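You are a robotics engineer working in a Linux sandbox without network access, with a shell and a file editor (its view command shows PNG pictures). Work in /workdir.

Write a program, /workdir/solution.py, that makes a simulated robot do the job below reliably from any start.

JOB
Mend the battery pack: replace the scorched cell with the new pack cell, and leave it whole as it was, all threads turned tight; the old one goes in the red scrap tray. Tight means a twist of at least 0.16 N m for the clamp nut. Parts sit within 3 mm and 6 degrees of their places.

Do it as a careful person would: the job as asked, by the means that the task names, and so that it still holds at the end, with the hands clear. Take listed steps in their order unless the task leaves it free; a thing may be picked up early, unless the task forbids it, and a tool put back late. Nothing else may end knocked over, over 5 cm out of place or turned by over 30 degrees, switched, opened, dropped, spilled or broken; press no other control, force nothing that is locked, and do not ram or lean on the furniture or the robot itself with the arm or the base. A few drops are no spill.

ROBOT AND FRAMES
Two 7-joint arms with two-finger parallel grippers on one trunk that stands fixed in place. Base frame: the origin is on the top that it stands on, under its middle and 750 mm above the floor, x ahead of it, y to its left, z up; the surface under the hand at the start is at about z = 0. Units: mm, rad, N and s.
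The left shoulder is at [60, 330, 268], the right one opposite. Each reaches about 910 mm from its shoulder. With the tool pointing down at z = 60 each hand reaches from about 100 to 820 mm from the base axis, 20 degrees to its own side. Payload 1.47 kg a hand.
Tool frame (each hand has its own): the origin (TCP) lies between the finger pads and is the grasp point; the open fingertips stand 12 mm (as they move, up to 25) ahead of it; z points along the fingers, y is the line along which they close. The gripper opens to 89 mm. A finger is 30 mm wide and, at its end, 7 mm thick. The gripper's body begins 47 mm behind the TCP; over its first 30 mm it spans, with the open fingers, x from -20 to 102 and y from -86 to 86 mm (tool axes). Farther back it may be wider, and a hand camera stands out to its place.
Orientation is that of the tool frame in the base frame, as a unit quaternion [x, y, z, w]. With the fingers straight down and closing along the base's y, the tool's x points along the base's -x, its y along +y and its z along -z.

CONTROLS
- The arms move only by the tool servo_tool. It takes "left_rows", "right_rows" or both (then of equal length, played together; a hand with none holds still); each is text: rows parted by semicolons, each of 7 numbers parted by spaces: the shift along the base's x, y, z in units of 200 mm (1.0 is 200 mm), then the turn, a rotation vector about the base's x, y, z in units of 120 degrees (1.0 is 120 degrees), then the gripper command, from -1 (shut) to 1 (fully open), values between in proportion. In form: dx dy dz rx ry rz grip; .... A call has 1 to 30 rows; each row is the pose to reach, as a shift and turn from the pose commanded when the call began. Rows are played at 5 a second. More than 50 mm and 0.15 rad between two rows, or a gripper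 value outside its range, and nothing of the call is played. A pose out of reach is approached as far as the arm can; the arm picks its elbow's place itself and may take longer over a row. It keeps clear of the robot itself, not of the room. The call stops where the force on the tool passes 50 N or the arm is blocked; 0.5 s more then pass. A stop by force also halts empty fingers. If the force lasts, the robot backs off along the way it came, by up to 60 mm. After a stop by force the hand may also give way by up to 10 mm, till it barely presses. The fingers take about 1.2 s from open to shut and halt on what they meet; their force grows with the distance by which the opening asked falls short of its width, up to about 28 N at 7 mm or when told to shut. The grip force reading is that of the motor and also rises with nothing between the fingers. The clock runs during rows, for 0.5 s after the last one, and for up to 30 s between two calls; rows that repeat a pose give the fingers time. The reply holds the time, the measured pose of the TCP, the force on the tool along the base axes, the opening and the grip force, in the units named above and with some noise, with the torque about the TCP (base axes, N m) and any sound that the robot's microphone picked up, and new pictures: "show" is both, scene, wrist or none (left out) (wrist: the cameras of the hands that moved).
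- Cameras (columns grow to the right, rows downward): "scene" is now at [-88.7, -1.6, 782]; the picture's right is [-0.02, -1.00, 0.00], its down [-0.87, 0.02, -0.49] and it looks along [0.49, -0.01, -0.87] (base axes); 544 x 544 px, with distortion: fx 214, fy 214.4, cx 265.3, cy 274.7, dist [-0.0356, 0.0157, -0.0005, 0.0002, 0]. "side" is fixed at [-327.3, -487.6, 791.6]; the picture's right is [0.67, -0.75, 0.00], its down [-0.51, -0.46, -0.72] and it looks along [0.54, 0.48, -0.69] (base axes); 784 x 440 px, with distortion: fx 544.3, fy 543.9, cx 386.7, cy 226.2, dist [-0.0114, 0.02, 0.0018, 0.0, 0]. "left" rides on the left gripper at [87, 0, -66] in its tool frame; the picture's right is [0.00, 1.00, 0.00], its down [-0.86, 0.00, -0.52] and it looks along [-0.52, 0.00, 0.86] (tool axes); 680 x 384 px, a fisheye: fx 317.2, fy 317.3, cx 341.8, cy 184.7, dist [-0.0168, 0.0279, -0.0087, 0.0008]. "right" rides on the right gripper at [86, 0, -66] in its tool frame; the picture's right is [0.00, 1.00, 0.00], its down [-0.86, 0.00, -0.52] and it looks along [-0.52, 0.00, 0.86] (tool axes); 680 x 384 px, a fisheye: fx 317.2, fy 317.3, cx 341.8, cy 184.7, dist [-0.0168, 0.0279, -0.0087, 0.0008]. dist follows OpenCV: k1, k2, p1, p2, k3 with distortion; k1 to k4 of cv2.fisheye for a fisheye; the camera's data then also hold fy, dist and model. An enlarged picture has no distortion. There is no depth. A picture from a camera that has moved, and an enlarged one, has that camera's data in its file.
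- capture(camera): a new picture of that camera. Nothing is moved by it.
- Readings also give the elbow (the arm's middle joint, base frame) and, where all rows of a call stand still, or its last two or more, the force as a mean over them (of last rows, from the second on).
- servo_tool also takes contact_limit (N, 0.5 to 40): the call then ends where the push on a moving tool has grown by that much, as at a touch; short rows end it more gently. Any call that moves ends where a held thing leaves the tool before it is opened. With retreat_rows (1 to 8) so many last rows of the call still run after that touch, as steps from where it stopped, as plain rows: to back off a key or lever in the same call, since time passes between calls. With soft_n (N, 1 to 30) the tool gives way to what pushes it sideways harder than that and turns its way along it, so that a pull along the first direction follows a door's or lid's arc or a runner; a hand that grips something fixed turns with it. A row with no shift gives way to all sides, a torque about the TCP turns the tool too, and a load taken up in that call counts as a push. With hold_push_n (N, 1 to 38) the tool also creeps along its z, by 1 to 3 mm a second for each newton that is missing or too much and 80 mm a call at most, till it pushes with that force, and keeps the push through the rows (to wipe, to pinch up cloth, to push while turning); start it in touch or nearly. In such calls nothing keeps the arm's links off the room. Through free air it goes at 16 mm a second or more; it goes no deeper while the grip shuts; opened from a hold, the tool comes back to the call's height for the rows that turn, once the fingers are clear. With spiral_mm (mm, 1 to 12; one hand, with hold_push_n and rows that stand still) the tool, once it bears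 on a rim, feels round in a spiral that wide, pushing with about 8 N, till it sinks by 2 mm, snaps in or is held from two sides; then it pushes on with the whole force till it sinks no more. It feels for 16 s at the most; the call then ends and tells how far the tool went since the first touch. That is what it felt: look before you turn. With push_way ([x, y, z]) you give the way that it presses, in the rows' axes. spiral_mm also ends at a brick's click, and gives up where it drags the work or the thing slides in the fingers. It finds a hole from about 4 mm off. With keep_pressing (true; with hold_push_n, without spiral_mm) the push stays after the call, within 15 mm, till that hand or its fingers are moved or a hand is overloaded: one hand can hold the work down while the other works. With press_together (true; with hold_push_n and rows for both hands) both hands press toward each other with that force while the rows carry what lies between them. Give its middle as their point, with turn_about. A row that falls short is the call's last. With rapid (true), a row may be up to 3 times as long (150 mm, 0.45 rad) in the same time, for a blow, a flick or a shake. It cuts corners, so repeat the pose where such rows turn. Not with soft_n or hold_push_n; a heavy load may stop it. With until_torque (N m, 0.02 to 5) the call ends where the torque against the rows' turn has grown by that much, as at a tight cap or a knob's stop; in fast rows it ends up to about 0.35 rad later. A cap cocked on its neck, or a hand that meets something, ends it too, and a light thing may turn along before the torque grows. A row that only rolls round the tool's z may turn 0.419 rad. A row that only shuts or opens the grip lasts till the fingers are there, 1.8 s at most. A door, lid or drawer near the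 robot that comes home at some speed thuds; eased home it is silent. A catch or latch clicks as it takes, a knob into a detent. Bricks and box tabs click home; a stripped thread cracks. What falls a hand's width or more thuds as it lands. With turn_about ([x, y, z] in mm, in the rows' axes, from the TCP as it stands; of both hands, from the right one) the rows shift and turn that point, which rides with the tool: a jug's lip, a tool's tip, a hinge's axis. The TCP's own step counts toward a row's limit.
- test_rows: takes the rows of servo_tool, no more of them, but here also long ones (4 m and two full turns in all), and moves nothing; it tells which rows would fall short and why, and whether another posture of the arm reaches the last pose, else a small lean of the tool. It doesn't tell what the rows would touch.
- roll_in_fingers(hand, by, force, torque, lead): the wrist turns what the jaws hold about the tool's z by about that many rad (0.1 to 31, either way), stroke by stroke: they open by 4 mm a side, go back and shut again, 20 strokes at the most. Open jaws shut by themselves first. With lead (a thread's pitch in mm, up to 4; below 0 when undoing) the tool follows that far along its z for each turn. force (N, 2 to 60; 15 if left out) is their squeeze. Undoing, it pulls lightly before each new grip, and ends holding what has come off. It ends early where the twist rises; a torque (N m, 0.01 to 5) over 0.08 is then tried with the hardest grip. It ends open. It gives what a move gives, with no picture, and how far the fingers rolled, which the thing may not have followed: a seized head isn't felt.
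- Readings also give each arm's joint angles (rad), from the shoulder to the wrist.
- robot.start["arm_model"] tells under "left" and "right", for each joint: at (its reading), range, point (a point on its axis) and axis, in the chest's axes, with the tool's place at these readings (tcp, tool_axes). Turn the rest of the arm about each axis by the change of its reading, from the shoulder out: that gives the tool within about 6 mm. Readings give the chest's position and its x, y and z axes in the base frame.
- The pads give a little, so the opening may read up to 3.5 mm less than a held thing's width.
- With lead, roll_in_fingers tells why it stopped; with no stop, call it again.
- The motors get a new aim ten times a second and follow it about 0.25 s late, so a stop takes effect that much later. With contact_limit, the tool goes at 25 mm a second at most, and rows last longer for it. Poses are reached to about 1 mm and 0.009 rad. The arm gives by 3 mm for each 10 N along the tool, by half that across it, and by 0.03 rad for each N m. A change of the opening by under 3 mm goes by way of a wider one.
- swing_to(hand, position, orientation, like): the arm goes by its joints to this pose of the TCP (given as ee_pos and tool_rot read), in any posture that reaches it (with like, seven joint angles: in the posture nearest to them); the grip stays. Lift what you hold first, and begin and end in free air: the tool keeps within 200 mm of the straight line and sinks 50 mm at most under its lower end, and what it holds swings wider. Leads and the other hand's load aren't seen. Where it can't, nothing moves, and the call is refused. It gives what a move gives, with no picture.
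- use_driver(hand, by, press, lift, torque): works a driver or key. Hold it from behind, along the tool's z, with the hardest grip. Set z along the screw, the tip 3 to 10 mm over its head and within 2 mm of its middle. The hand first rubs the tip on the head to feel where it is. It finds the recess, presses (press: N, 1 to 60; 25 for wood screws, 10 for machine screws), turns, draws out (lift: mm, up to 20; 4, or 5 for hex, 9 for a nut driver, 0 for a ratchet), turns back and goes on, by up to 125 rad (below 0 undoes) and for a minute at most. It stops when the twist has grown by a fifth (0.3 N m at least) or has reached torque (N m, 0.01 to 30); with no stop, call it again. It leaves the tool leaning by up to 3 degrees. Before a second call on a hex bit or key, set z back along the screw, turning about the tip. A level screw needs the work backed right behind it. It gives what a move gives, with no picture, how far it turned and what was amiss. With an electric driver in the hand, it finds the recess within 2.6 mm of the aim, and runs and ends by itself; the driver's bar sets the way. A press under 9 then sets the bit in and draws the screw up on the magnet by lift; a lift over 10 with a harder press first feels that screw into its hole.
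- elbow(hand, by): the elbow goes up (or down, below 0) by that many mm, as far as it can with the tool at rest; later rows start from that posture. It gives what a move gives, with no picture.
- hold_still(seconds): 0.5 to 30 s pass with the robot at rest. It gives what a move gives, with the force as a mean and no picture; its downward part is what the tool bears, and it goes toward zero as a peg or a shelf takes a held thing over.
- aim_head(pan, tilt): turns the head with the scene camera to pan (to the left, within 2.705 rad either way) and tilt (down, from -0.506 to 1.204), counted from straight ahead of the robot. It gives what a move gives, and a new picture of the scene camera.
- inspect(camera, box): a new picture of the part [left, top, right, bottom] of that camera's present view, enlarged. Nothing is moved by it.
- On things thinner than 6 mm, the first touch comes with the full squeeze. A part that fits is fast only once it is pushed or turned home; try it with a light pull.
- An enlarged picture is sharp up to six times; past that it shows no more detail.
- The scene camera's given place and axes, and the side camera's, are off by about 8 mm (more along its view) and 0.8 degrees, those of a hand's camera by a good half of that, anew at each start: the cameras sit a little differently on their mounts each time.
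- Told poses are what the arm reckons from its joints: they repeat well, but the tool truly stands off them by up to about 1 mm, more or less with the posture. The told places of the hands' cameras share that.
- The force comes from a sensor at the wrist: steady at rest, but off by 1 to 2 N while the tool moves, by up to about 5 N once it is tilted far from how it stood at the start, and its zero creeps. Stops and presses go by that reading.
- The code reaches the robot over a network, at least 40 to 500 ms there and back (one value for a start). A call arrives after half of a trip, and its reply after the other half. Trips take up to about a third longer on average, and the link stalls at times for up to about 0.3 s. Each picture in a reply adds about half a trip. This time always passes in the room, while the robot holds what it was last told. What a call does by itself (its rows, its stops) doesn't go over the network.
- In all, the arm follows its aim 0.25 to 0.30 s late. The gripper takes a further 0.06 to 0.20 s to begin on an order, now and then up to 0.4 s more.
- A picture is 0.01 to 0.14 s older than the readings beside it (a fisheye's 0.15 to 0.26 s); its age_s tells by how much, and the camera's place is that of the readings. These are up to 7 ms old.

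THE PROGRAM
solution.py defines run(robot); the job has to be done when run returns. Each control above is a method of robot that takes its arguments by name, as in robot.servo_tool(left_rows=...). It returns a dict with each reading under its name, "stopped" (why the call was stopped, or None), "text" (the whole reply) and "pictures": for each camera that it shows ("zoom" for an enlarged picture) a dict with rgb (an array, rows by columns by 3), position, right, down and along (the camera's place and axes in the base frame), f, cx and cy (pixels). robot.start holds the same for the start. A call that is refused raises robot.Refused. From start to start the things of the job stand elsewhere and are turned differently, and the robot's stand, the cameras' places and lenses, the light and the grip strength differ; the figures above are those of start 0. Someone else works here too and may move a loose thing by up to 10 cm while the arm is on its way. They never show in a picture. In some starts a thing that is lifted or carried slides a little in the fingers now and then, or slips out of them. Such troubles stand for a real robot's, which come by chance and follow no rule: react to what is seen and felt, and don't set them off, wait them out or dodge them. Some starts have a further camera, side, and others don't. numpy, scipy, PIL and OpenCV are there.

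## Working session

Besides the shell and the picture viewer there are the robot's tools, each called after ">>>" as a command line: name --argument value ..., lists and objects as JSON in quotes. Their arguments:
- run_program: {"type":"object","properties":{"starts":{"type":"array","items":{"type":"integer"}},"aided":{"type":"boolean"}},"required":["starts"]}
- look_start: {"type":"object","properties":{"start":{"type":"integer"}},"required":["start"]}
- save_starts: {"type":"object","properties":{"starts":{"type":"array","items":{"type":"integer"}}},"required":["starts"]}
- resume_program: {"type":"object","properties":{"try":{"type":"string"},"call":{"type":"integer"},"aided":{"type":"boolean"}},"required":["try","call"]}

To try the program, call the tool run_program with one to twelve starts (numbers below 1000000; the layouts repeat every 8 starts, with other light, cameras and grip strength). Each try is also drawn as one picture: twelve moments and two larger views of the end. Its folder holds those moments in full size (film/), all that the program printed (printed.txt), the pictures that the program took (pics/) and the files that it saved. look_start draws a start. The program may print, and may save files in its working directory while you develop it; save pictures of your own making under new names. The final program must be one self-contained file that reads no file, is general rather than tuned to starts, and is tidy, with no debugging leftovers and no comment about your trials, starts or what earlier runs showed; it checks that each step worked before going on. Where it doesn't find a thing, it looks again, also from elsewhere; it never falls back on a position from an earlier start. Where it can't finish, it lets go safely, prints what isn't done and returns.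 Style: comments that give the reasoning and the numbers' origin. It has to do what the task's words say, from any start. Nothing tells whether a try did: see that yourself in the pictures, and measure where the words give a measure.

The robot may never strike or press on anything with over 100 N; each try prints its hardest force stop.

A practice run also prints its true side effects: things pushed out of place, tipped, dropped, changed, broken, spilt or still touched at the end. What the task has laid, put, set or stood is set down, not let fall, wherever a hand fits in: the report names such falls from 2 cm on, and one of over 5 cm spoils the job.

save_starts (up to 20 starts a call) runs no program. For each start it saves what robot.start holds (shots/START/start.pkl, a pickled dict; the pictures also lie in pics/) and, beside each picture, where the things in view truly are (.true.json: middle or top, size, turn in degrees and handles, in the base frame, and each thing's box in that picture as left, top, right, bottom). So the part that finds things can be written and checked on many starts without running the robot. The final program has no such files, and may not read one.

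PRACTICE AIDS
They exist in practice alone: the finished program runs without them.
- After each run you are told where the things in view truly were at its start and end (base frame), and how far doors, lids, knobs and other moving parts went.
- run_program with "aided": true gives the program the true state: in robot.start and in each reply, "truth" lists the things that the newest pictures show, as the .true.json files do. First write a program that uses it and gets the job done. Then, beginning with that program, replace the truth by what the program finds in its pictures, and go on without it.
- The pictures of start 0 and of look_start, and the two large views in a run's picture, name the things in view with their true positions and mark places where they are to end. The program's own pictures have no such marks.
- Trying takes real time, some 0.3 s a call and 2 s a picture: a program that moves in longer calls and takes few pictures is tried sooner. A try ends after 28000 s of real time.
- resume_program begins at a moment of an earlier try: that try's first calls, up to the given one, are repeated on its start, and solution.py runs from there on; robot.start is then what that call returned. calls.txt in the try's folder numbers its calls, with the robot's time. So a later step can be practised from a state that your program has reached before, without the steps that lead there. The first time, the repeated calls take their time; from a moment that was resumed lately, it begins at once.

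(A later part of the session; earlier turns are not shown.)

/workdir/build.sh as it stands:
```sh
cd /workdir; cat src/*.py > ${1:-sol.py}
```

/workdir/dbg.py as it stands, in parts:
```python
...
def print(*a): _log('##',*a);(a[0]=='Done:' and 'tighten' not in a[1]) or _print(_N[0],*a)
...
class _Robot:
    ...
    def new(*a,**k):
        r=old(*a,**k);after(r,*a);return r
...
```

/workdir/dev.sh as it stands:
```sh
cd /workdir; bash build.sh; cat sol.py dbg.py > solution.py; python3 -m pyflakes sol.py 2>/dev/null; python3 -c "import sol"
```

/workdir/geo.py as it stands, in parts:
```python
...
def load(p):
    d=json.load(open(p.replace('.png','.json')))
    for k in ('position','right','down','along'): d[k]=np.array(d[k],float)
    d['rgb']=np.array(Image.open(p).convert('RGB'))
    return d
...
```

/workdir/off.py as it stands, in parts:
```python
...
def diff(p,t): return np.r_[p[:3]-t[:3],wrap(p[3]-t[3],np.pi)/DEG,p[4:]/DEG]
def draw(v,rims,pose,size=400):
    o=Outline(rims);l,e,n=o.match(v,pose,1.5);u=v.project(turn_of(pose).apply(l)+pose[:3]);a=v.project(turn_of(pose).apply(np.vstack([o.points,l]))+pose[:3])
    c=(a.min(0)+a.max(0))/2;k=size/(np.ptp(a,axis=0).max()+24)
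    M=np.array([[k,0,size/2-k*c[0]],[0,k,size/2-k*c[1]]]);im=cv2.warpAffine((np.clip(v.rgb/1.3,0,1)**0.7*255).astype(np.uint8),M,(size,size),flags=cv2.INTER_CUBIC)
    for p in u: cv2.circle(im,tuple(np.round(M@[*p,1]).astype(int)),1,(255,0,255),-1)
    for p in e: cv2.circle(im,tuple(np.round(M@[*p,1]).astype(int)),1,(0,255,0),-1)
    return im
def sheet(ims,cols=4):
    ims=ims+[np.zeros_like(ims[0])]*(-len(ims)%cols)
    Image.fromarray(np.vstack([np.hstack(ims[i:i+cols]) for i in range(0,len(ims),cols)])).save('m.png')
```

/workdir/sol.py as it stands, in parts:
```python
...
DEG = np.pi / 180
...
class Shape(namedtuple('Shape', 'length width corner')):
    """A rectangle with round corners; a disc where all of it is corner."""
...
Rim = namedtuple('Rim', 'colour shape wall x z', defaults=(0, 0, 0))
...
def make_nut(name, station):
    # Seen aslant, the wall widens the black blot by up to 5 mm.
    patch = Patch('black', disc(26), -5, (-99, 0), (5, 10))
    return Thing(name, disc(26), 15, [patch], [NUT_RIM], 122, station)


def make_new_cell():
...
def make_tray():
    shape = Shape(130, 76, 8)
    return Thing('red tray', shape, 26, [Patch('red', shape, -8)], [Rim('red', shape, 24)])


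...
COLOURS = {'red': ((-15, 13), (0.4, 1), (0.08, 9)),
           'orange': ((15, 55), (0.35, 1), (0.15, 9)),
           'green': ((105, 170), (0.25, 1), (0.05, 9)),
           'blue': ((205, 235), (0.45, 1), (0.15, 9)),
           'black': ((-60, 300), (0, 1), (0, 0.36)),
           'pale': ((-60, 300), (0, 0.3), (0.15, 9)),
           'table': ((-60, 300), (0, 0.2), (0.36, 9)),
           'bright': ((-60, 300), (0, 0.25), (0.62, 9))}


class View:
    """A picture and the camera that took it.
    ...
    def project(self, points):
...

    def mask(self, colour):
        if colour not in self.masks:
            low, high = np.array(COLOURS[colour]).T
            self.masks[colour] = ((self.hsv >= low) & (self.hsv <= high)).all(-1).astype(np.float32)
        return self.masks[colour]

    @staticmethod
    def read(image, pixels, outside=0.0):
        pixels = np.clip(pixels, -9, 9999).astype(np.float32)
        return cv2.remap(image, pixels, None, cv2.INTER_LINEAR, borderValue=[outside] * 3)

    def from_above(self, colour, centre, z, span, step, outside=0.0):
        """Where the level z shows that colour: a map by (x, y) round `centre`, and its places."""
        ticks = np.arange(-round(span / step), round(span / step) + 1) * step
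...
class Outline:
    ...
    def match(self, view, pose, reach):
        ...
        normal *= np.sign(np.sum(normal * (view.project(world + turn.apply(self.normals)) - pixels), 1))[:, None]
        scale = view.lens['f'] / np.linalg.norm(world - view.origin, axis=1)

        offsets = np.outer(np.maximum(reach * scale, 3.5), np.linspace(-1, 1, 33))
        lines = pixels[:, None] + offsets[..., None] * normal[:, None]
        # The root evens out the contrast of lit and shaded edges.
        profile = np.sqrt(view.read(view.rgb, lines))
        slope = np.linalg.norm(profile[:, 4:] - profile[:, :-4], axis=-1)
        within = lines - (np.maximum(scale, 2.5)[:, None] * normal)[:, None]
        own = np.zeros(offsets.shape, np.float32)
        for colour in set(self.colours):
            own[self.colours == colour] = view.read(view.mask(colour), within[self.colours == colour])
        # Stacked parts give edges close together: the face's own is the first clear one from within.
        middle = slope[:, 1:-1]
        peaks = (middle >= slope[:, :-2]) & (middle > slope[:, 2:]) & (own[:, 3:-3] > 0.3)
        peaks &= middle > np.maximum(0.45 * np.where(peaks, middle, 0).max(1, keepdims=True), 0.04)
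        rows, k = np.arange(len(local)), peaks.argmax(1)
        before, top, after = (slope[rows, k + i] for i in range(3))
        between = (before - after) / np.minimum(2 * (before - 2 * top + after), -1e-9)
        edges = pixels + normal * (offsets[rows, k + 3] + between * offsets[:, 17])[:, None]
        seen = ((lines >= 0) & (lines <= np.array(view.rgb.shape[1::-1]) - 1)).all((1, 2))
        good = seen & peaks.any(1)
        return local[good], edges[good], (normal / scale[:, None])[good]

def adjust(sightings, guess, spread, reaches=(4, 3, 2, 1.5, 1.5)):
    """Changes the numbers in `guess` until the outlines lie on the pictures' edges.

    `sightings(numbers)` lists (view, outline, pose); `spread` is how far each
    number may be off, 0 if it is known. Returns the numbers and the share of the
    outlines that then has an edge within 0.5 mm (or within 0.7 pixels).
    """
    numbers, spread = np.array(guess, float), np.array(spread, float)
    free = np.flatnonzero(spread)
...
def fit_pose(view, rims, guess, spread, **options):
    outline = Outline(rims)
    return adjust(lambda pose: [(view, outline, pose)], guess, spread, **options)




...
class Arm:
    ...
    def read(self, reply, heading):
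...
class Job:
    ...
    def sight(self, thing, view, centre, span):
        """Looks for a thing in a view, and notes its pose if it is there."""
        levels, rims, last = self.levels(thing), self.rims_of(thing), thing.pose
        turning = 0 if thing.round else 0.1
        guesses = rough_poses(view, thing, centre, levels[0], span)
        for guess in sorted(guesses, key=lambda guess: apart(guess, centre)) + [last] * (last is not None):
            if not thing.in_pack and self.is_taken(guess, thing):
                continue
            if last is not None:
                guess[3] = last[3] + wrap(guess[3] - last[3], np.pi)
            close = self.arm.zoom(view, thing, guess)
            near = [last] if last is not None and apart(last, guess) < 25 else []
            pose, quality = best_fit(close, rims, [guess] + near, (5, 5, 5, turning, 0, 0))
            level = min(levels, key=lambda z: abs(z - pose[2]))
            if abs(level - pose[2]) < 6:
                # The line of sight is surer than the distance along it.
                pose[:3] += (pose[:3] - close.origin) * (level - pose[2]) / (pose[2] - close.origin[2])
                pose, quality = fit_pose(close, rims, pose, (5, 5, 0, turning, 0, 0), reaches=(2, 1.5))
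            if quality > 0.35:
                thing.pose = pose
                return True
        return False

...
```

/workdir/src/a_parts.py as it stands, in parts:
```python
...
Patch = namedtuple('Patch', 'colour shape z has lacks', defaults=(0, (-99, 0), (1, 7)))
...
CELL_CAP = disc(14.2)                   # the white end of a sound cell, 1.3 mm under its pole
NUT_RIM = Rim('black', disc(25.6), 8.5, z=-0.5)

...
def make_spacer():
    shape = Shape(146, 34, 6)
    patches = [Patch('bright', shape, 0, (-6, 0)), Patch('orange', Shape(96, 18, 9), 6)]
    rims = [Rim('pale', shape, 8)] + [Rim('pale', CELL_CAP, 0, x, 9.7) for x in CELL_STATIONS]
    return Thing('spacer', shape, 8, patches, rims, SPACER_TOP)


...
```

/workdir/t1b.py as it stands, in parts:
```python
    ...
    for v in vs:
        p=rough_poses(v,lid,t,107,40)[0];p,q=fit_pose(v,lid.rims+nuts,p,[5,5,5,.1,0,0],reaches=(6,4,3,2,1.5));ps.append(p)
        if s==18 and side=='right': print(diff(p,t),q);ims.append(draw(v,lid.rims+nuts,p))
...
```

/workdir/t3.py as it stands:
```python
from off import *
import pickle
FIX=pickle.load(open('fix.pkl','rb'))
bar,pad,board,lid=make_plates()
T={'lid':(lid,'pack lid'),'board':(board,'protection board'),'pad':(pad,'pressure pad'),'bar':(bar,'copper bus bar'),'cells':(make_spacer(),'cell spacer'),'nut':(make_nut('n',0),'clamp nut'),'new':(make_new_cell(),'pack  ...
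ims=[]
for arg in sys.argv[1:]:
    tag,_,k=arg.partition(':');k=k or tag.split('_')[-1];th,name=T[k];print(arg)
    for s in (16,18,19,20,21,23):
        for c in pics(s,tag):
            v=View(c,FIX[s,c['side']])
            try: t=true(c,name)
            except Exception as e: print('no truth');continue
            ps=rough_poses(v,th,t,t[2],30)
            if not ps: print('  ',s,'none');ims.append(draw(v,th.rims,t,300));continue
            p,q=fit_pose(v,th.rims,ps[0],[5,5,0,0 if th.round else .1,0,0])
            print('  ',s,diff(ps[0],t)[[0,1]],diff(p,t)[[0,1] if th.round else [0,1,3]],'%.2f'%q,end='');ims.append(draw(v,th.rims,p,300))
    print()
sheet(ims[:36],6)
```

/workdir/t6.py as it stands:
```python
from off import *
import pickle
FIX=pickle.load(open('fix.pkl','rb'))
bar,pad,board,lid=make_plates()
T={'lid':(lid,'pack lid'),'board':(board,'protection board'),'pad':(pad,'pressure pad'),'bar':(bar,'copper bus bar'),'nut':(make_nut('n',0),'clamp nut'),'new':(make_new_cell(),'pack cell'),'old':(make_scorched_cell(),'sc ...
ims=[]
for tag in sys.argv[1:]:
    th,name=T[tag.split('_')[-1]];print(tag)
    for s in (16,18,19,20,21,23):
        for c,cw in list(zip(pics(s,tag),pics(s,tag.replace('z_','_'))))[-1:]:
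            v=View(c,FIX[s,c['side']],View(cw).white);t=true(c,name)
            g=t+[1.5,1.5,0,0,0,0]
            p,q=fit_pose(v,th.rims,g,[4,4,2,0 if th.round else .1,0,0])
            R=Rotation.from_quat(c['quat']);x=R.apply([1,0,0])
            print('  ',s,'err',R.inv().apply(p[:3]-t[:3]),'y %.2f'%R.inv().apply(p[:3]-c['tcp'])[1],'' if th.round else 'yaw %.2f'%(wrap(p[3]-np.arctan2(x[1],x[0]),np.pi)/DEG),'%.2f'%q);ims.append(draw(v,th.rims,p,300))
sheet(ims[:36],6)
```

View /workdir/m.png

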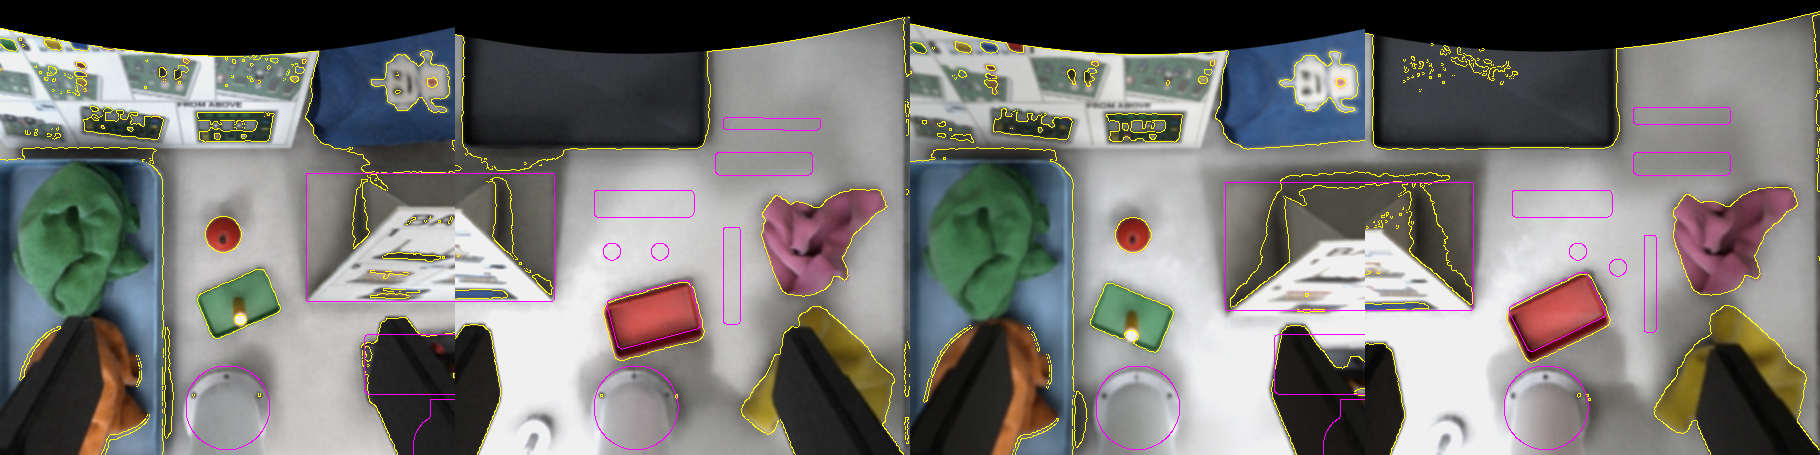

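```bash
cd /workdir && cat > rep.py <<'E'
import glob
def rep(a,b):
    hits=[f for f in glob.glob('/workdir/src/*.py') if a in open(f).read()]
    assert len(hits)==1,(hits,a)
    s=open(hits[0]).read();assert s.count(a)==1,(s.count(a),a)
    open(hits[0],'w').write(s.replace(a,b))
def func(name,new):
    """replace a def (method or function) by name"""
    import re
    for f in glob.glob('/workdir/src/*.py'):
        s=open(f).read();m=re.search(r'^( *)def %s\(.*\n(?:\1 +.*\n|\n(?=\1 +\S))*'%name,s,re.M)
        if m: open(f,'w').write(s[:m.start()]+(new.strip('\n')+'\n' if new else '')+s[m.end()+(not new):]);return
    assert 0,name
E
python3 - <<'E'
from rep import *
rep("Shape(130, 76, 8)","Shape(124, 72, 8)")
rep("Rim('red', shape, 24)","Rim('red', shape, 14)")
rep("(0, 0.2), (0.36, 9)","(0, 0.2), (0.42, 9)")
rep("if abs(level - pose[2]) < 6:","if abs(level - pose[2]) < 0.035 * (close.origin[2] - level):")
rep("""reaches=(2, 1.5))
            if quality > 0.35:""","""reaches=(2, 1.5))
            elif thing.in_pack or pose[2] < level:
                continue
            if quality > 0.35:""")
E
bash dev.sh; cat > lg.sh <<'E'
# lg.sh dir [from] [to] : condensed log
awk -v a=${2:-0} -v b=${3:-9999} '$1>=a && $1<=b' $1/log.txt | sed 's/ q \[[^]]*\]//; s/: the force on the tool changed.*/ touch/; s/new\///g' | grep -v "capture$\|inspect$" | cut -c1-200
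E
```

```text
(no output)
```

>>> run_program --starts '[24,27,29]' --aided true

```text
start 24: the program ran to its end; ended at 320 s after 115 calls; force stops 0; side effects: none; picture: runs/019_start24/film.png
truly, at the start (base frame, mm): battery pack base middle [125.0, 43.0, 59.0], turned -83.0 degrees; pack cell middle [121.0, 81.0, 42.0], turned -83.0 degrees; pack cell middle [124.0, 56.0, 42.0], turned -83.0 degrees; pack cell middle [221.0, 313.0, 37.0], turned -66.0 degrees; pack cell middle [130.0, 4.0, 42.0], turned -83.0 degrees; cell spacer middle [125.0, 43.0, 60.0], turned -83.0 degrees; copper bus bar middle [125.0, 43.0, 78.0], turned -83.0 degrees; pressure pad middle [125.0, 43.0, 85.0], turned -83.0 degrees; protection board middle [125.0, 43.0, 94.0], turned -83.0 degrees; pack lid middle [125.0, 43.0, 102.0], turned -83.0 degrees; clamp nut middle [118.0, 106.0, 114.0], turned -83.0 degrees; clamp nut middle [133.0, -21.0, 114.0], turned -83.0 degrees; scorched cell middle [127.0, 30.0, 42.0], turned -83.0 degrees; red scrap tray top [200.0, -357.0, 4.0], turned -75.0 degrees; leaflet middle [319.0, 2.0, 133.0], turned -90.0 degrees; dust blower middle [328.0, 335.0, 56.0], turned -85.0 degrees
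truly, at the end (base frame, mm): battery pack base middle [125.0, 41.0, 59.0], turned -83.0 degrees; pack cell middle [120.0, 80.0, 43.0], turned -83.0 degrees; pack cell middle [123.0, 54.0, 43.0], turned -83.0 degrees; pack cell middle [221.0, 313.0, 37.0], turned -66.0 degrees; pack cell middle [129.0, 3.0, 43.0], turned -83.0 degrees; cell spacer middle [125.0, 41.0, 60.0], turned -83.0 degrees; pressure pad middle [125.0, 42.0, 85.0], turned -83.0 degrees; protection board middle [125.0, 42.0, 95.0], turned -83.0 degrees; pack lid middle [125.0, 42.0, 102.0], turned -83.0 degrees; clamp nut middle [294.0, -366.0, 8.0], turned 32.0 degrees; clamp nut middle [293.0, -294.0, 8.0], turned 37.0 degrees; scorched cell middle [126.0, 28.0, 43.0], turned -83.0 degrees; red scrap tray top [200.0, -357.0, 4.0], turned -75.0 degrees; dust blower middle [328.0, 335.0, 56.0], turned -85.0 degrees; leaflet middle [547.0, 445.0, 133.0], turned -90.0 degrees; spares tray middle [221.0, 313.0, 6.0], turned -66.0 degrees
112 Giving up: the right nut is nowhere to be seen
112 Not done: taking off the right nut; taking off the lid; taking off the protection board; taking off the pressure pad; taking off the bus bar; finding the scorched cell; putting the scorched cell in the red tray; fitting the new cell; fitting the bus bar; fitting the pressure pad; fitting the protection board; fitting the lid; screwing on the right nut; screwing on the left nut; tightening the nuts

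start 27: the program ran to its end; ended at 660 s after 293 calls; force stops 0; side effects: pack dead cell was dropped, not set down; picture: runs/019_start27/film.png
truly, at the start (base frame, mm): battery pack base middle [108.0, -10.0, 59.0], turned -89.0 degrees; pack cell middle [107.0, 29.0, 42.0], turned -89.0 degrees; pack cell middle [108.0, 3.0, 42.0], turned -89.0 degrees; pack cell middle [201.0, 337.0, 37.0], turned -112.0 degrees; pack cell middle [109.0, -49.0, 42.0], turned -89.0 degrees; cell spacer middle [108.0, -10.0, 60.0], turned -89.0 degrees; copper bus bar middle [108.0, -10.0, 78.0], turned -89.0 degrees; pressure pad middle [108.0, -10.0, 85.0], turned -89.0 degrees; protection board middle [108.0, -10.0, 94.0], turned -89.0 degrees; pack lid middle [108.0, -10.0, 102.0], turned -89.0 degrees; clamp nut middle [106.0, 54.0, 114.0], turned -89.0 degrees; clamp nut middle [110.0, -74.0, 114.0], turned -89.0 degrees; scorched cell middle [108.0, -23.0, 42.0], turned -89.0 degrees; red scrap tray top [204.0, -347.0, 4.0], turned -64.0 degrees; leaflet middle [301.0, -9.0, 133.0], turned -89.0 degrees; folded t-shirt middle [540.0, 98.0, 31.0], turned 1.0 degrees
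truly, at the end (base frame, mm): battery pack base middle [108.0, -11.0, 59.0], turned -88.0 degrees; pack cell middle [107.0, 28.0, 43.0], turned -88.0 degrees; pack cell middle [108.0, 2.0, 43.0], turned -88.0 degrees; pack cell middle [201.0, 337.0, 37.0], turned -112.0 degrees; pack cell middle [109.0, -49.0, 43.0], turned -88.0 degrees; cell spacer middle [108.0, -11.0, 60.0], turned -88.0 degrees; copper bus bar middle [248.0, -486.0, 3.0], turned -180.0 degrees; pressure pad middle [499.0, -534.0, 4.0], turned -90.0 degrees; protection board middle [427.0, -533.0, 6.0], turned -90.0 degrees; pack lid middle [366.0, -353.0, 5.0], turned -90.0 degrees; clamp nut middle [270.0, -439.0, 8.0], turned 116.0 degrees; clamp nut middle [294.0, -366.0, 8.0], turned 28.0 degrees; scorched cell middle [55.0, -173.0, 9.0], turned 2.0 degrees; red scrap tray top [204.0, -347.0, 4.0], turned -64.0 degrees; dust blower middle [328.0, 335.0, 56.0], turned -85.0 degrees; leaflet middle [547.0, 445.0, 133.0], turned -90.0 degrees
26 the lid is not clearly seen
53 the lid is not clearly seen
79 the lid is not clearly seen
269 the scorched cell slipped out of the fingers
290 Giving up: the scorched cell is nowhere to be seen
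290 Not done: putting the scorched cell in the red tray; fitting the new cell; fitting the bus bar; fitting the pressure pad; fitting the protection board; fitting the lid; screwing on the right nut; screwing on the left nut; tightening the nuts

start 29: the program ran to its end; ended at 79 s after 38 calls; force stops 0; side effects: none; picture: runs/019_start29/film.png
truly, at the start (base frame, mm): battery pack base middle [143.0, 35.0, 59.0], turned -93.0 degrees; pack cell middle [145.0, 74.0, 42.0], turned -93.0 degrees; pack cell middle [144.0, 48.0, 42.0], turned -93.0 degrees; pack cell middle [226.0, 306.0, 37.0], turned -77.0 degrees; pack cell middle [141.0, -4.0, 42.0], turned -93.0 degrees; cell spacer middle [143.0, 35.0, 60.0], turned -93.0 degrees; copper bus bar middle [143.0, 35.0, 78.0], turned -93.0 degrees; pressure pad middle [143.0, 35.0, 85.0], turned -93.0 degrees; protection board middle [143.0, 35.0, 94.0], turned -93.0 degrees; pack lid middle [143.0, 35.0, 102.0], turned -93.0 degrees; clamp nut middle [146.0, 99.0, 114.0], turned -93.0 degrees; clamp nut middle [140.0, -29.0, 114.0], turned -93.0 degrees; scorched cell middle [143.0, 22.0, 42.0], turned -93.0 degrees; red scrap tray top [225.0, -331.0, 4.0], turned -59.0 degrees; leaflet middle [318.0, 15.0, 133.0], turned -90.0 degrees; dust blower middle [328.0, 335.0, 56.0], turned -85.0 degrees
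truly, at the end (base frame, mm): battery pack base middle [143.0, 35.0, 59.0], turned -93.0 degrees; pack cell middle [145.0, 74.0, 42.0], turned -93.0 degrees; pack cell middle [144.0, 48.0, 42.0], turned -93.0 degrees; pack cell middle [226.0, 306.0, 37.0], turned -77.0 degrees; pack cell middle [141.0, -4.0, 42.0], turned -93.0 degrees; cell spacer middle [143.0, 35.0, 60.0], turned -93.0 degrees; copper bus bar middle [143.0, 35.0, 78.0], turned -93.0 degrees; pressure pad middle [143.0, 35.0, 85.0], turned -93.0 degrees; protection board middle [143.0, 35.0, 94.0], turned -93.0 degrees; pack lid middle [143.0, 35.0, 102.0], turned -93.0 degrees; clamp nut middle [146.0, 99.0, 114.0], turned -93.0 degrees; clamp nut middle [140.0, -29.0, 114.0], turned -93.0 degrees; scorched cell middle [143.0, 22.0, 42.0], turned -93.0 degrees; red scrap tray top [225.0, -331.0, 4.0], turned -59.0 degrees; dust blower middle [328.0, 335.0, 56.0], turned -85.0 degrees; leaflet middle [547.0, 445.0, 133.0], turned -90.0 degrees
35 Giving up: the red tray is nowhere to be seen
35 Not done: finding the pack, the new cell and the red tray; taking off the left nut; taking off the right nut; taking off the lid; taking off the protection board; taking off the pressure pad; taking off the bus bar; finding the scorched cell; putting the scorched cell in the red tray; fitting the new cell; fitting the bus bar; fitting the pressure pad; fitting the protection board; fitting the lid; screwing on the right nut; screwing on the left nut; tightening the nuts
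```

```bash
cd /workdir && bash lg.sh runs/019_start24 61 | grep "SIGHT\|HOLD\|TOUCH\|set_down/feel"; echo; bash lg.sh runs/019_start29 | grep "SIGHT\|MOUNT"; echo;  bash lg.sh runs/019_start27 0 259| grep "SIGHT\|HOLD\|TOUCH\|MOUNT\|set_down/feel" | cut -c1-150; bash lg.sh runs/019_start27 260 275; bash lg.sh runs/019_start27 19 27
```

```text
63 t175 HOLD left nut [-0.1 0.4 10.9] [0. 0.] 0.88 0.58 0.92 0.29 0.29 0.25 0.88 ERR [-0.6 -0.5 1.2] 0.0 tilt 0
65 t180 take_off/park/set_down/feel r [ 293.9 -365.5 26.6] f [ 0.5 -0.5 0.1] tq 0.01 w 26.0 stopped in row 15 (right hand) touch
70 t185 SIGHT left nut [ 295.5 -365.5 19. 0. 0. ] 0.38 0.29 0.38 ERR [1.5 0.5 4. ] 0.0 tilt 0
72 t191 SIGHT lid [125.1 41.7 107. 96.7 0. ] 0.77 0.75 0.79 ERR [ 0.1 -1.3 -1. ] -0.3 tilt 0
77 t202 TOUCH right nut 120.8
99 t299 HOLD right nut [ 2.8 -0.1 9.7] [0. 0.] 0.88 0.62 0.88 0.17 0.33 0.21 0.88 ERR [ 1.3 -0.4 1.8] 0.0 tilt 0
101 t304 take_off/park/set_down/feel r [ 291.6 -294.2 26.3] f [ 0.3 -0.4 -0.1] tq 0.01 w 25.6 stopped in row 15 (right hand) touch
107 t309 SIGHT right nut False 0.25 0.25 0.38 0.38 0.33 False
112 t313 SIGHT right nut False 0.00 0.00 0.25 0.25 0.38 0.38 0.33 False

15 t34 MOUNT [143.3 33.9 107. 87.1 0. ] [-0.4 -0.2 0.6] [-6.2 0.5 -8.4] q 0.61 0.26 0.14 0.59 0.31 0.21 0.71 0.32 0.05 FIX [-0.00684, -0.00295, 0.01004, -6.17163, 0.50508, -8.4131]
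17 t39 SIGHT red tray False  False
18 t39 SIGHT new cell [221. 305.2 65. 0. 0. ] 0.75 0.73 ERR [-5. -0.8 -4. ] 0.0 tilt 0
29 t63 MOUNT [143.1 35.4 107. 87.4 0. ] [-0.3 0.1 -0.3] [-1.6 -0.6 -3. ] q 0.60 0.31 0.58 0.55 0.33 0.56 0.64 0.32 0.62 FIX [-0.00572, 0.00196, -0.00604, -1.64465, -0.55797, -2.96356]
34 t68 SIGHT red tray False 0.06 0.11 0.67 0.11 0.15 False

15 t29 MOUNT [109. -9.2 107. 91.3 0. ] [-1. -0.3 0.8] [ -2.1 -2.2 -10.3] q 0.51 0.19 0.17 0.56 0.27 0.19 0.54 0.27 0.06 FIX [-0.0182, -0.00482, 0.0134
17 t34 SIGHT red tray False  False
19 t34 SIGHT new cell False 0.19 0.15 0.08 0.08 False
43 t79 MOUNT [108.6 -9.5 107. 91.5 0. ] [-0.5 -0.1 0.6] [ -2.4 -0.1 -10.5] q 0.51 0.18 0.47 0.51 0.25 0.50 0.64 0.31 0.64 FIX [-0.00873, -0.00127, 0.0
45 t83 SIGHT red tray False  False
46 t83 SIGHT new cell [198.8 337.2 69. 0. 0. ] 0.75 0.77 ERR [-2.2 0.2 0. ] 0.0 tilt 0
70 t128 MOUNT [108.7 -9.5 107. 91.6 0. ] [-0.6 -0.1 0.6] [ -2.4 -0.6 -10.8] q 0.54 0.25 0.45 0.52 0.22 0.52 0.66 0.28 0.66 FIX [-0.01022, -0.0017, 0.0
72 t132 SIGHT red tray False  False
96 t176 MOUNT [108.7 -9.5 107. 91.5 0. ] [-0.5 -0.1 0.7] [ -2.6 -0.2 -10.7] q 0.52 0.20 0.47 0.54 0.25 0.53 0.62 0.29 0.62 FIX [-0.00933, -0.00118, 0.
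98 t181 SIGHT red tray False  False
109 t202 MOUNT [107.7 -9.4 107. 91.6 0. ] [ 0.6 -0.1 -0.2] [-1.9 -3.3 7.6] q 0.55 0.18 0.07 0.50 0.27 0.44 0.53 0.26 0.46 FIX [0.01103, -0.00176, -0.0
113 t207 SIGHT red tray [ 204.8 -347. 30. 116.4 0. ] 0.06 0.07 0.44 0.57 ERR [0.8 0. 4. ] 0.4 tilt None
116 t215 SIGHT lid [107.8 -9.6 107. 91.6 0. ] 0.64 0.61 0.60 ERR [-0.2 0.4 0. ] 0.6 tilt 0
121 t226 TOUCH left nut 121.1
143 t317 HOLD left nut [ 0.8 -0. 10. ] [0. 0.] 0.92 0.58 0.92 0.29 0.25 0.21 0.92 ERR [-0.1 1. 1.4] 0.0 tilt 0
145 t322 take_off/park/set_down/feel r [ 270.1 -438.8 26.5] f [ 0.6 -0.5 0. ] tq 0.0 w 25.7 stopped in row 14 (right hand) touch
150 t332 SIGHT left nut [ 270.2 -440. 19. 180. 0. ] 0.88 0.67 0.88 ERR [ 0.2 -1. 4. ] 0.0 tilt 0
153 t337 SIGHT left nut [ 271.3 -438.4 19. 180. 0. ] 0.29 0.71 0.67 ERR [1.3 0.6 4. ] 0.0 tilt 0
155 t342 SIGHT lid [107.4 -10.1 107. 92. 0. ] 0.71 0.72 0.61 ERR [-0.6 -0.1 -1. ] -0.0 tilt 0
161 t354 TOUCH right nut 120.9
184 t448 HOLD right nut [ 0.5 -0.4 10.7] [0. 0.] 0.88 0.58 0.88 0.42 0.38 0.25 0.88 ERR [0.4 0.3 1.3] 0.0 tilt 0
186 t453 take_off/park/set_down/feel r [ 294. -366.5 27.2] f [ 0.2 -0.3 0.3] tq -0.01 w 26.1 stopped in row 15 (right hand) touch
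193 t457 SIGHT right nut [ 293.4 -366.4 15. -0. 0.2] 0.12 0.12 0.25 0.25 0.33 0.33 0.38 ERR [-0.6 -0.4 0. ] 0.0 tilt 0
195 t464 SIGHT lid [107.7 -10.1 107. 91.9 0. ] 0.89 0.90 0.85 ERR [-0.3 -0.1 0. ] -0.1 tilt 0
202 t479 HOLD lid [-1.5 -0.6 15.7] [0. 0.] 0.85 0.87 0.89 0.84 0.84 0.49 0.80 ERR [-0.7 -0.9 -0.4] -0.3 tilt 0
204 t484 take_off/park/set_down/feel r [ 366.8 -352.3 26.4] f [ 0.2 -0.4 0. ] tq 0.0 w 40.2 stopped in row 15 (right hand) touch
208 t494 SIGHT lid [ 365.8 -352.6 10. 89.6 0. ] 0.95 0.95 0.81 ERR [-0.2 0.4 0. ] -0.4 tilt 0
211 t502 SIGHT protection board [107.3 -10.6 97. 91.9 0. ] 0.74 0.76 0.76 ERR [-0.7 -0.6 -3. ] -0.1 tilt 0
218 t517 HOLD protection board [-0.6 -0.8 17. ] [-0.2 0. ] 0.85 0.55 0.88 0.86 0.36 0.38 0.88 ERR [-0.3 -0.1 -2.3] 0.4 tilt 0
220 t522 take_off/park/set_down/feel r [ 427.2 -533.4 26.1] f [ 0.3 -0.4 0.5] tq -0.01 w 33.9 stopped in row 15 (right hand) touch
224 t531 SIGHT protection board [ 426.8 -532.3 8. 90.5 0. ] 0.48 0.48 0.51 ERR [-0.2 0.7 -3. ] 0.5 tilt 0
226 t539 SIGHT pressure pad [107.6 -10. 89. 91.9 0. ] 0.87 0.81 0.86 ERR [-0.4 -0. 0. ] -0.1 tilt 0
234 t556 HOLD pressure pad [-0.3 -0.8 16.8] [0. 0.] 0.91 0.90 0.79 0.76 0.58 0.49 0.86 ERR [-1. 0.1 0.5] -0.4 tilt 0
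236 t561 take_off/park/set_down/feel r [ 499.3 -533.9 25.9] f [ 0.4 -0.5 -0.1] tq 0.0 w 26.1 stopped in row 15 (right hand) touch
240 t570 SIGHT pressure pad [ 499.4 -534. 8. 89.7 0. ] 0.94 0.92 0.93 ERR [0.4 0. 0. ] -0.3 tilt 0
242 t577 SIGHT bus bar [107.4 -10.3 81. 92. 0. ] 0.90 0.90 0.83 ERR [-0.6 -0.3 0. ] -0.0 tilt 0
250 t595 HOLD bus bar [-1.3 -0.2 19.8] [0.1 0. ] 0.91 0.82 0.81 0.80 0.66 0.67 0.89 ERR [-1.3 -0.1 0.6] 0.1 tilt 0
252 t600 take_off/park/set_down/feel r [ 247.3 -486.5 26.4] f [ 0. -0.7 -0.5] tq -0.02 w 17.9 stopped in row 15 (right hand) touch
256 t604 SIGHT bus bar [ 247.1 -486.2 6. -0. 0.1] 0.93 0.95 0.95 ERR [-0.9 -0.2 0. ] -0.0 tilt 0
258 t610 SIGHT spacer [108.4 -10.5 64. 92. 0. ] 0.71 0.72 0.62 ERR [0.4 0.5 0. ] -0.0 tilt 0
260 t612 SIGHT spacer [107.8 -10.6 64. 92. 0. ] 0.69 0.69 0.61 ERR [-0.2 0.4 0. ] 0.0 tilt 0
261 t615 scrap/take/reach_down/travel r [108.2 -22.1 118.8] f [ 0.2 -0.8 0. ] tq -0.01 w 25.7  
262 t616 scrap/take/reach_down/settle r [108.2 -22.2 118.8] f [ 0.1 -0.7 -0. ] tq -0.01 w 25.7  
263 t619 scrap/take/reach_down/feel r [108.2 -21.7 93.9] f [ 0.3 -0.5 0.2] tq -0.01 w 25.7  
264 t620 scrap/take/grasp/set_opening r [108.3 -21.7 94. ] f [ 0.2 -0.4 0.2] tq -0.01 w 18.3  
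265 t623 scrap/take r [107.7 -22.2 168.9] f [ 0.6 -0.8 -0.8] tq -0.02 w 18.3  
265 t623 ROUTE [108. -22. 306. 92. -20.] [ 187. -305. 306. 14. -10.] [ 205. -347. 306. -64. 0.]
266 t629 scrap/locate/lookouts/travel r [ 204.7 -346.3 305.9] f [ 0.4 -0.4 -0.3] tq 0.0 w 88.9  ['heard: thud, thud']
268 t629 SIGHT red tray [ 203.1 -345.6 26. 116.2 0. ] 0.48 0.67 0.62 ERR [-0.9 1.4 0. ] 0.2 tilt None
269 t634 scrap/set_down/travel r [ 204.7 -345.3 122.5] f [ 0.4 -0.6 -0.2] tq -0.01 w 0.0  
269 t634 ## the scorched cell slipped out of the fingers
270 t636 back_off/set_opening r [ 204.7 -345.3 122.5] f [ 0.5 -0.7 -0.5] tq -0.01 w 8.2  
271 t638 back_off r [ 204.4 -345.3 182.9] f [ 0.7 -0.8 -0.3] tq -0.03 w 8.2  
272 t640 scrap/pick_up/locate/lookouts/travel r [ 202.9 -344.2 193.1] f [ 0.1 -0.2 -0.3] tq 0.01 w 47.6  
275 t640 SIGHT scorched cell [ 291.5 -362.9 65. 0. 0. ] 0.25 0.21 0.42 0.38 ERR [ 236.5 -189.9 45. ] 0.0 tilt 90
275 t640 ROUTE [ 203. -345. 194. -7. 0.] [ 247. -354. 174. -3. 0.] [ 292. -363. 174. 0. 0.]
19 t34 SIGHT new cell False 0.19 0.15 0.08 0.08 False
20 t37 get_ready/travel l [330. 329.8 400.4] f [-0.5 0.4 -0.2] tq 0.01 w 60.5  
20 t37 ROUTE [ 330. -330. 400. 0. 0.] [ 220. -169. 332. 46. 0.] [109. -9. 265. 91. 0.]
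21 t42 get_ready/calibrate/travel r [108.7 -9.4 265. ] f [0. 0.4 0. ] tq -0.01 w 69.8  
23 t44 get_ready/calibrate/travel r [109.1 -11.7 195.4] f [ 0. 0.1 -0.2] tq 0.0 w 69.8  
24 t44 ROUTE [110. -11. 195. 91. 0.] [109. 12. 195. 51. 0.] [109. 35. 195. 11. 0.]
25 t48 get_ready/calibrate/travel r [108.4 34.5 195.6] f [ 0.1 -0.1 0. ] tq 0.01 w 69.8  
26 t48 ## the lid is not clearly seen
27 t50 back_off/set_opening r [108.4 34.4 195.5] f [ 0.1 -0.1 0.1] tq 0.0 w 60.1  
```

```bash
cd /workdir && cat >> off.py <<'E'
import re
class Run:
    def __init__(s,d):
        s.d=d;s.log=open(d+'/log.txt').read().split('\n');files=[f for f in sorted(glob.glob(d+'/pics/*.png'),key=lambda f:int(f.split('/')[-1].split('_')[0])) if '/000_' not in f]
        s.calls=[int(l.split()[0]) for l in s.log if l.endswith(('capture','inspect','aim_head'))];s.file=dict(zip(s.calls,files))
    def view(s,n):
        w=max(k for k in s.calls if k<=n and 'zoom' not in s.file[k]);side=s.file[w].split('_')[-1][:-4];fix=np.zeros(6)
        for l in s.log:
            if 'FIX' in l and int(l.split()[0])<=n and side in s.file[int(l.split()[0])]: fix=np.array(eval(l.split('FIX')[1]))
        v=View(geo.load(s.file[w]),fix)
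        return v if w==n else View(geo.load(s.file[n]),fix,v.white)
E
python3 - <<'E'
from off import *
nut=make_nut('n',0);tray=make_tray();ims=[]
for d,n,th,p in (('24',69,nut,(294,-366,15,0)),('24',105,nut,(293,-294,15,0)),('27',152,nut,(270,-439,15,0)),('27',193,nut,(294,-366,15,0)),('29',33,tray,(225,-331,26,-59*DEG)),('29',34,tray,(225,-331,26,-59*DEG)),('27',113,tray,(204,-347,26,-64*DEG)),('27',18,make_new_cell(),(201,337,69,0))):
    v=Run('runs/019_start'+d).view(n);t=np.array([*p,0,0],float);f,q=fit_pose(v,th.rims,t,[5,5,5,0 if th.round else .1,0,0]);print(diff(f,t),q,v.read(v.hsv,v.project(t[None,None,:3]+[8,0,0])));ims.append(draw(v,th.rims,f,450))
sheet(ims,4)
E
```

```text
[0.1  0.84 0.44 0.   0.   0.  ] 0.5 [[[-53.97   0.03   0.41]]]
[-0.64  0.13 -0.19  0.    0.    0.  ] 0.2916666666666667 [[[282.9    0.03   0.51]]]
[-1.26  0.73 -1.4   0.    0.    0.  ] 0.5833333333333334 [[[239.64   0.02   0.36]]]
[-0.43 -0.34  0.3   0.    0.    0.  ] 0.375 [[[211.75   0.03   0.4 ]]]
[-0.67 -0.81  1.36  0.48  0.    0.  ] 0.5983606557377049 [[[1.91 0.56 1.14]]]
[-2.4  -0.29 -2.4   0.49  0.    0.  ] 0.6311475409836066 [[[1.4  0.58 0.98]]]
[ 1.38 -0.03  5.26  0.19  0.    0.  ] 0.6967213114754098 [[[1.55 0.54 1.15]]]
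[-1.37  0.8   0.47  0.    0.    0.  ] 0.1875 [[[34.28  0.81  0.7 ]]]
```

View /workdir/m.png

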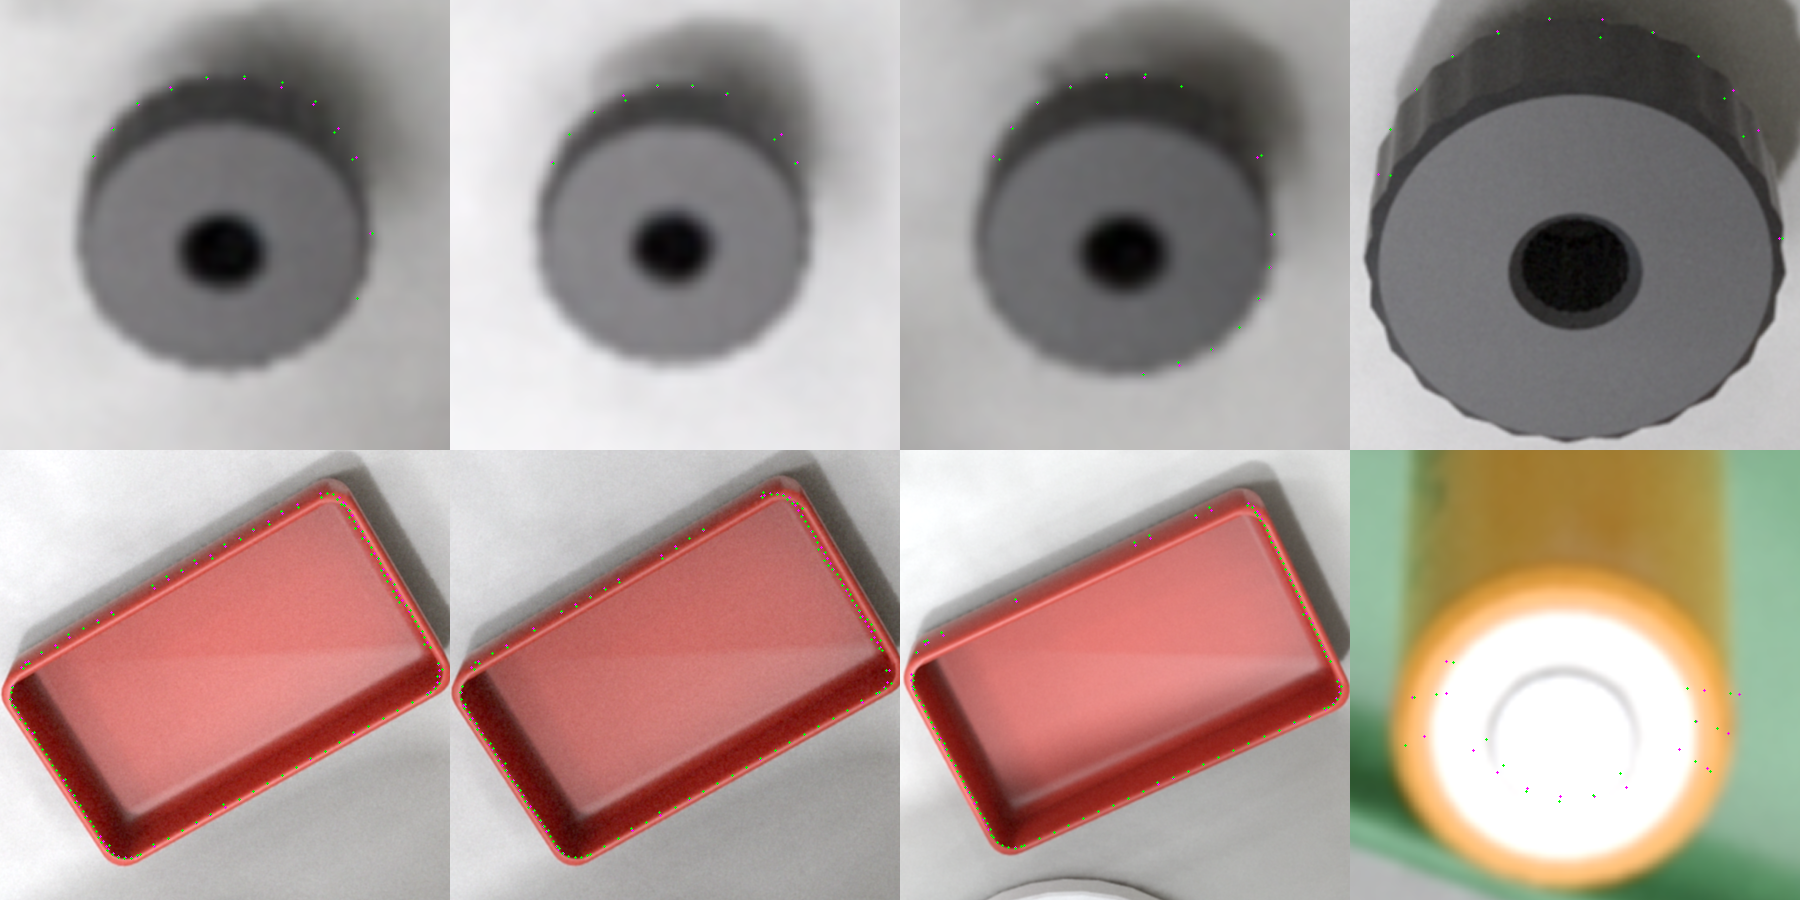

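```bash
cd /workdir && python3 - <<'E'
from rep import *
import re
rep("""           'black': ((-60, 300), (0, 1), (0, 0.36)),
""","")
rep(""",
           'bright': ((-60, 300), (0, 0.25), (0.62, 9))}""","}")
func('mask','''
    def mask(self, colour):
        """How far each pixel has the colour. Sheen and shade leave dark and light a matter of degree."""
        if colour not in self.masks:
            if colour in COLOURS:
                low, high = np.array(COLOURS[colour]).T
                mask = ((self.hsv >= low) & (self.hsv <= high)).all(-1)
            else:
                dark = np.clip(-np.log(self.hsv[..., 2] / 1.3 + 1e-6) / 2, 0, 1.2)
                mask = dark if colour == 'dark' else 1 - dark
            self.masks[colour] = mask.astype(np.float32)
        return self.masks[colour]
''')
s=open('src/a_parts.py').read().replace("'black', ","'dark', ").replace("Patch('bright'","Patch('light'").replace("Rim('pale', shape, 8)","Rim('light', shape, 8)").replace("Shape(124, 72, 8)","Shape(130, 76, 8)").replace("Rim('red', shape, 14)","Rim('red', shape, 20)");open('src/a_parts.py','w').write(s)
rep('''        within = lines - (np.maximum(scale, 2.5)[:, None] * normal)[:, None]
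        own = np.zeros(offsets.shape, np.float32)
        for colour in set(self.colours):
            own[self.colours == colour] = view.read(view.mask(colour), within[self.colours == colour])
''','''        aside = (np.maximum(scale, 2.5)[:, None] * normal)[:, None]
        ends = np.zeros(offsets.shape, bool)
        for colour in set(self.colours):
            own = self.colours == colour
            within, beyond = (view.read(view.mask(colour), (lines + side * aside)[own]) for side in (-1, 1))
            ends[own] = (within > 0.3) & (beyond < within - 0.08)
''')
rep("(own[:, 3:-3] > 0.3)","ends[:, 3:-3]")
rep("reaches=(4, 3, 2, 1.5, 1.5)","reaches=(6, 4, 2.5, 1.5, 1.5)")
E
bash dev.sh; sed -i 's/\[5,5,5,.1,0,0\],reaches=(6,4,3,2,1.5)/[8,8,8,.1,0,0]/' t1b.py; python3 t1b.py | grep -v '^ \|^\[' | cut -c1-90; cp fix5.pkl fix.pkl; python3 t3.py top_lid top_board top_pad top_bar near_cells parked_bar parked_nut new | sed 's/\[[^]]*\] \[/[/g' | cut -c1-220; python3 t6.py heldz_nut overz_nut heldz_new overz_new over_bar over_board held_old | cut -c1-80
```

```text
16 left [-0.18 -0.    0.   -0.82] fix [0.11 0.25 0.26] [-4.59 -1.86  0.73] q 0.67 first [0
16 right [ 0.48 -0.2   0.    0.06] fix [-0.26  0.1   0.06] [ 0.7  -0.89 -0.58] q 0.61 firs
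18 left [-0.82 -0.74  0.   -0.68] fix [-0.4   0.34  0.2 ] [ 0.85 -2.37 -0.92] q 0.65 first
18 right [-0.21  0.31  0.   -0.73] fix [0.26 0.34 0.16] [2.33 0.53 0.36] q 0.65 first [0.1
19 left [-0.43  0.53  0.    0.44] fix [-0.    0.22  0.12] [1.19 4.36 3.73] q 0.67 first [0
19 right [-0.25  0.13  0.    0.62] fix [-0.15  0.13 -0.04] [4.97 2.64 0.69] q 0.69 first [
20 left [-0.23 -0.48  0.   -0.  ] fix [ 0.06 -0.09 -0.15] [ 4.47 -3.71 -2.23] q 0.64 first
20 right [-0.05  0.12  0.   -0.2 ] fix [ 0.21  0.06 -0.07] [4.79 0.52 3.04] q 0.66 first [
21 left [-0.03  0.53  0.    0.13] fix [-0.16  0.24  0.15] [0.22 2.38 1.48] q 0.70 first [-
21 right [ 1.22 -0.03  0.   -0.04] fix [-0.79 -0.19 -0.17] [ 2.87 -5.5  -4.76] q 0.59 firs
23 left [-0.8   0.21  0.   -0.61] fix [-0.75 -0.1  -0.05] [-1.17  7.33  5.19] q 0.60 first
23 right [-0.26 -0.    0.   -0.46] fix [-0.49  0.06  0.11] [-3.41 -3.93  2.25] q 0.67 firs
top_lid
   16 [ 0.2   0.5  -0.05] 0.81   18 [-0.23  0.51 -0.46] 0.85   19 [-0.45  0.57  0.3 ] 0.94   20 [-0.37 -0.56 -0.48] 0.79   21 [ 1.4  -0.95 -0.68] 0.80   23 [ 0.08 -0.38 -0.1 ] 0.82
top_board
   16 [ 0.01  0.34 -0.03] 0.76   18 [-0.4   0.19 -0.37] 0.82   19 [-0.28  0.25  0.22] 0.73   20 [ 0.03 -0.04 -0.13] 0.72   21 [ 1.09 -0.55 -0.87] 0.43   23 [ 0.02 -0.25 -0.02] 0.75
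top_pad
   16 [0.04 0.89 0.95] 0.81   18 [-0.18  0.31 -0.45] 0.87   19 [-0.17  0.6   0.35] 0.87   20 [ 0.17  0.01 -0.08] 0.91   21 [ 1.88 -0.23 -0.75] 0.61   23 [ 0.03 -0.15 -0.09] 0.83
top_bar
   16 [0.02 0.33 0.91] 0.74   18 [ 0.46  0.28 -0.66] 0.90   19 [-0.03  0.48  0.22] 0.89   20 [ 0.01 -0.25 -0.19] 0.80   21 [ 2.15 -0.69 -0.64] 0.82   23 [ 0.17 -0.59  0.04] 0.91
near_cells
   16 [-0.2   0.64  0.95] 0.48   18 [ 0.43  0.54 -0.4 ] 0.66   19 [-0.68  0.61  0.39] 0.54   20 [-0.34 -0.15 -0.12] 0.59   21 [ 2.35 -0.16 -0.44] 0.51   23 [-0.42 -0.03  0.07] 0.62
parked_bar
   16 [0.21 0.26 0.7 ] 0.72   18 [-0.49 -0.4  -0.37] 0.91   19 [-0.17 -0.01  0.18] 0.85   20 [ 0.13  0.4  -0.17] 0.80   21 [-0.21 -0.87 -0.31] 0.72   23 [-0.05  0.83 -0.01] 0.89
parked_nut
   16 [0.62 0.42] 0.92   16 [0.08 0.33] 0.83   18 [-0.44  0.14] 0.96   18 [ 0.42 -0.22] 0.96   19 [ 0.04 -0.45] 0.92   19 [0.33 0.02] 0.92   20 [0.17 0.32] 1.00   20 [0.77 0.71] 0.96   21 [0.17 1.7 ] 0.71   21 [ 0.34 -0.
new
   18 [-0.72 -0.84] 0.35   18 [-0.78 -1.1 ] 0.60   19 [-0.74 -0.1 ] 0.44   19 [-1.36  0.01] 0.69   21 [-0.76  0.8 ] 0.54   21 [-0.72  0.7 ] 0.67   23 [-1.62  0.01] 0.40   23 [-1.1  -0.17] 0.75
heldz_nut
   16 err [ 0.31 -0.25 -1.09] y -0.12  0.75
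   18 err [ 0.41  0.54 -0.86] y 0.66  0.88
   19 err [ 0.21  0.23 -0.79] y 0.61  0.88
   20 err [-0.46  0.59 -0.98] y 0.40  0.67
   21 err [-0.52 -1.18 -1.26] y 0.22  0.79
   23 err [ 0.58  0.09 -1.08] y 0.27  0.79
overz_nut
   18 err [-0.24  0.52 -0.68] y 0.42  0.62
   19 err [ 0.3   0.32 -0.36] y 0.13  0.67
   23 err [ 0.07  0.4  -1.04] y 0.52  0.88
heldz_new
   18 err [ 0.16  1.02 -0.91] y 0.76  0.62
   19 err [ 0.03 -0.44 -0.71] y -0.02  0.54
   21 err [-0.54  0.23 -0.85] y 0.05  0.52
   23 err [ 0.05  0.26 -1.45] y 0.05  0.60
overz_new
   18 err [ 0.92  0.28 -1.78] y 0.32  0.67
   19 err [-0.22  0.42 -0.76] y 0.43  0.58
   21 err [-0.36  0.71 -0.33] y 0.32  0.50
   23 err [-0.58  1.11 -1.22] y 1.28  0.58
over_bar
   18 err [ 0.18 -0.27  0.21] y 0.12 yaw -0.46 0.88
   19 err [-0.93  0.06 -0.11] y 0.18 yaw 0.12 0.93
   23 err [ 0.02 -0.23 -0.21] y 0.04 yaw 0.14 0.90
over_board
   18 err [ 0.4   0.44 -0.01] y 0.07 yaw -0.35 0.97
   19 err [-1.11  0.56  0.82] y 0.43 yaw 0.07 0.93
   23 err [ 0.15 -0.33  0.  ] y -0.06 yaw 0.05 0.92
held_old
   16 err [-1.27  0.4   0.41] y 0.25  0.96
   18 err [ 0.45  0.15 -0.37] y 0.53  0.96
   19 err [-0.88  0.29 -0.62] y 0.02  0.96
   20 err [-0.01 -0.2  -0.38] y 0.23  0.92
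   21 err [-1.54  1.57  0.96] y 1.59  0.67
   23 err [-0.08 -0.36 -0.71] y 0.08  0.92
```

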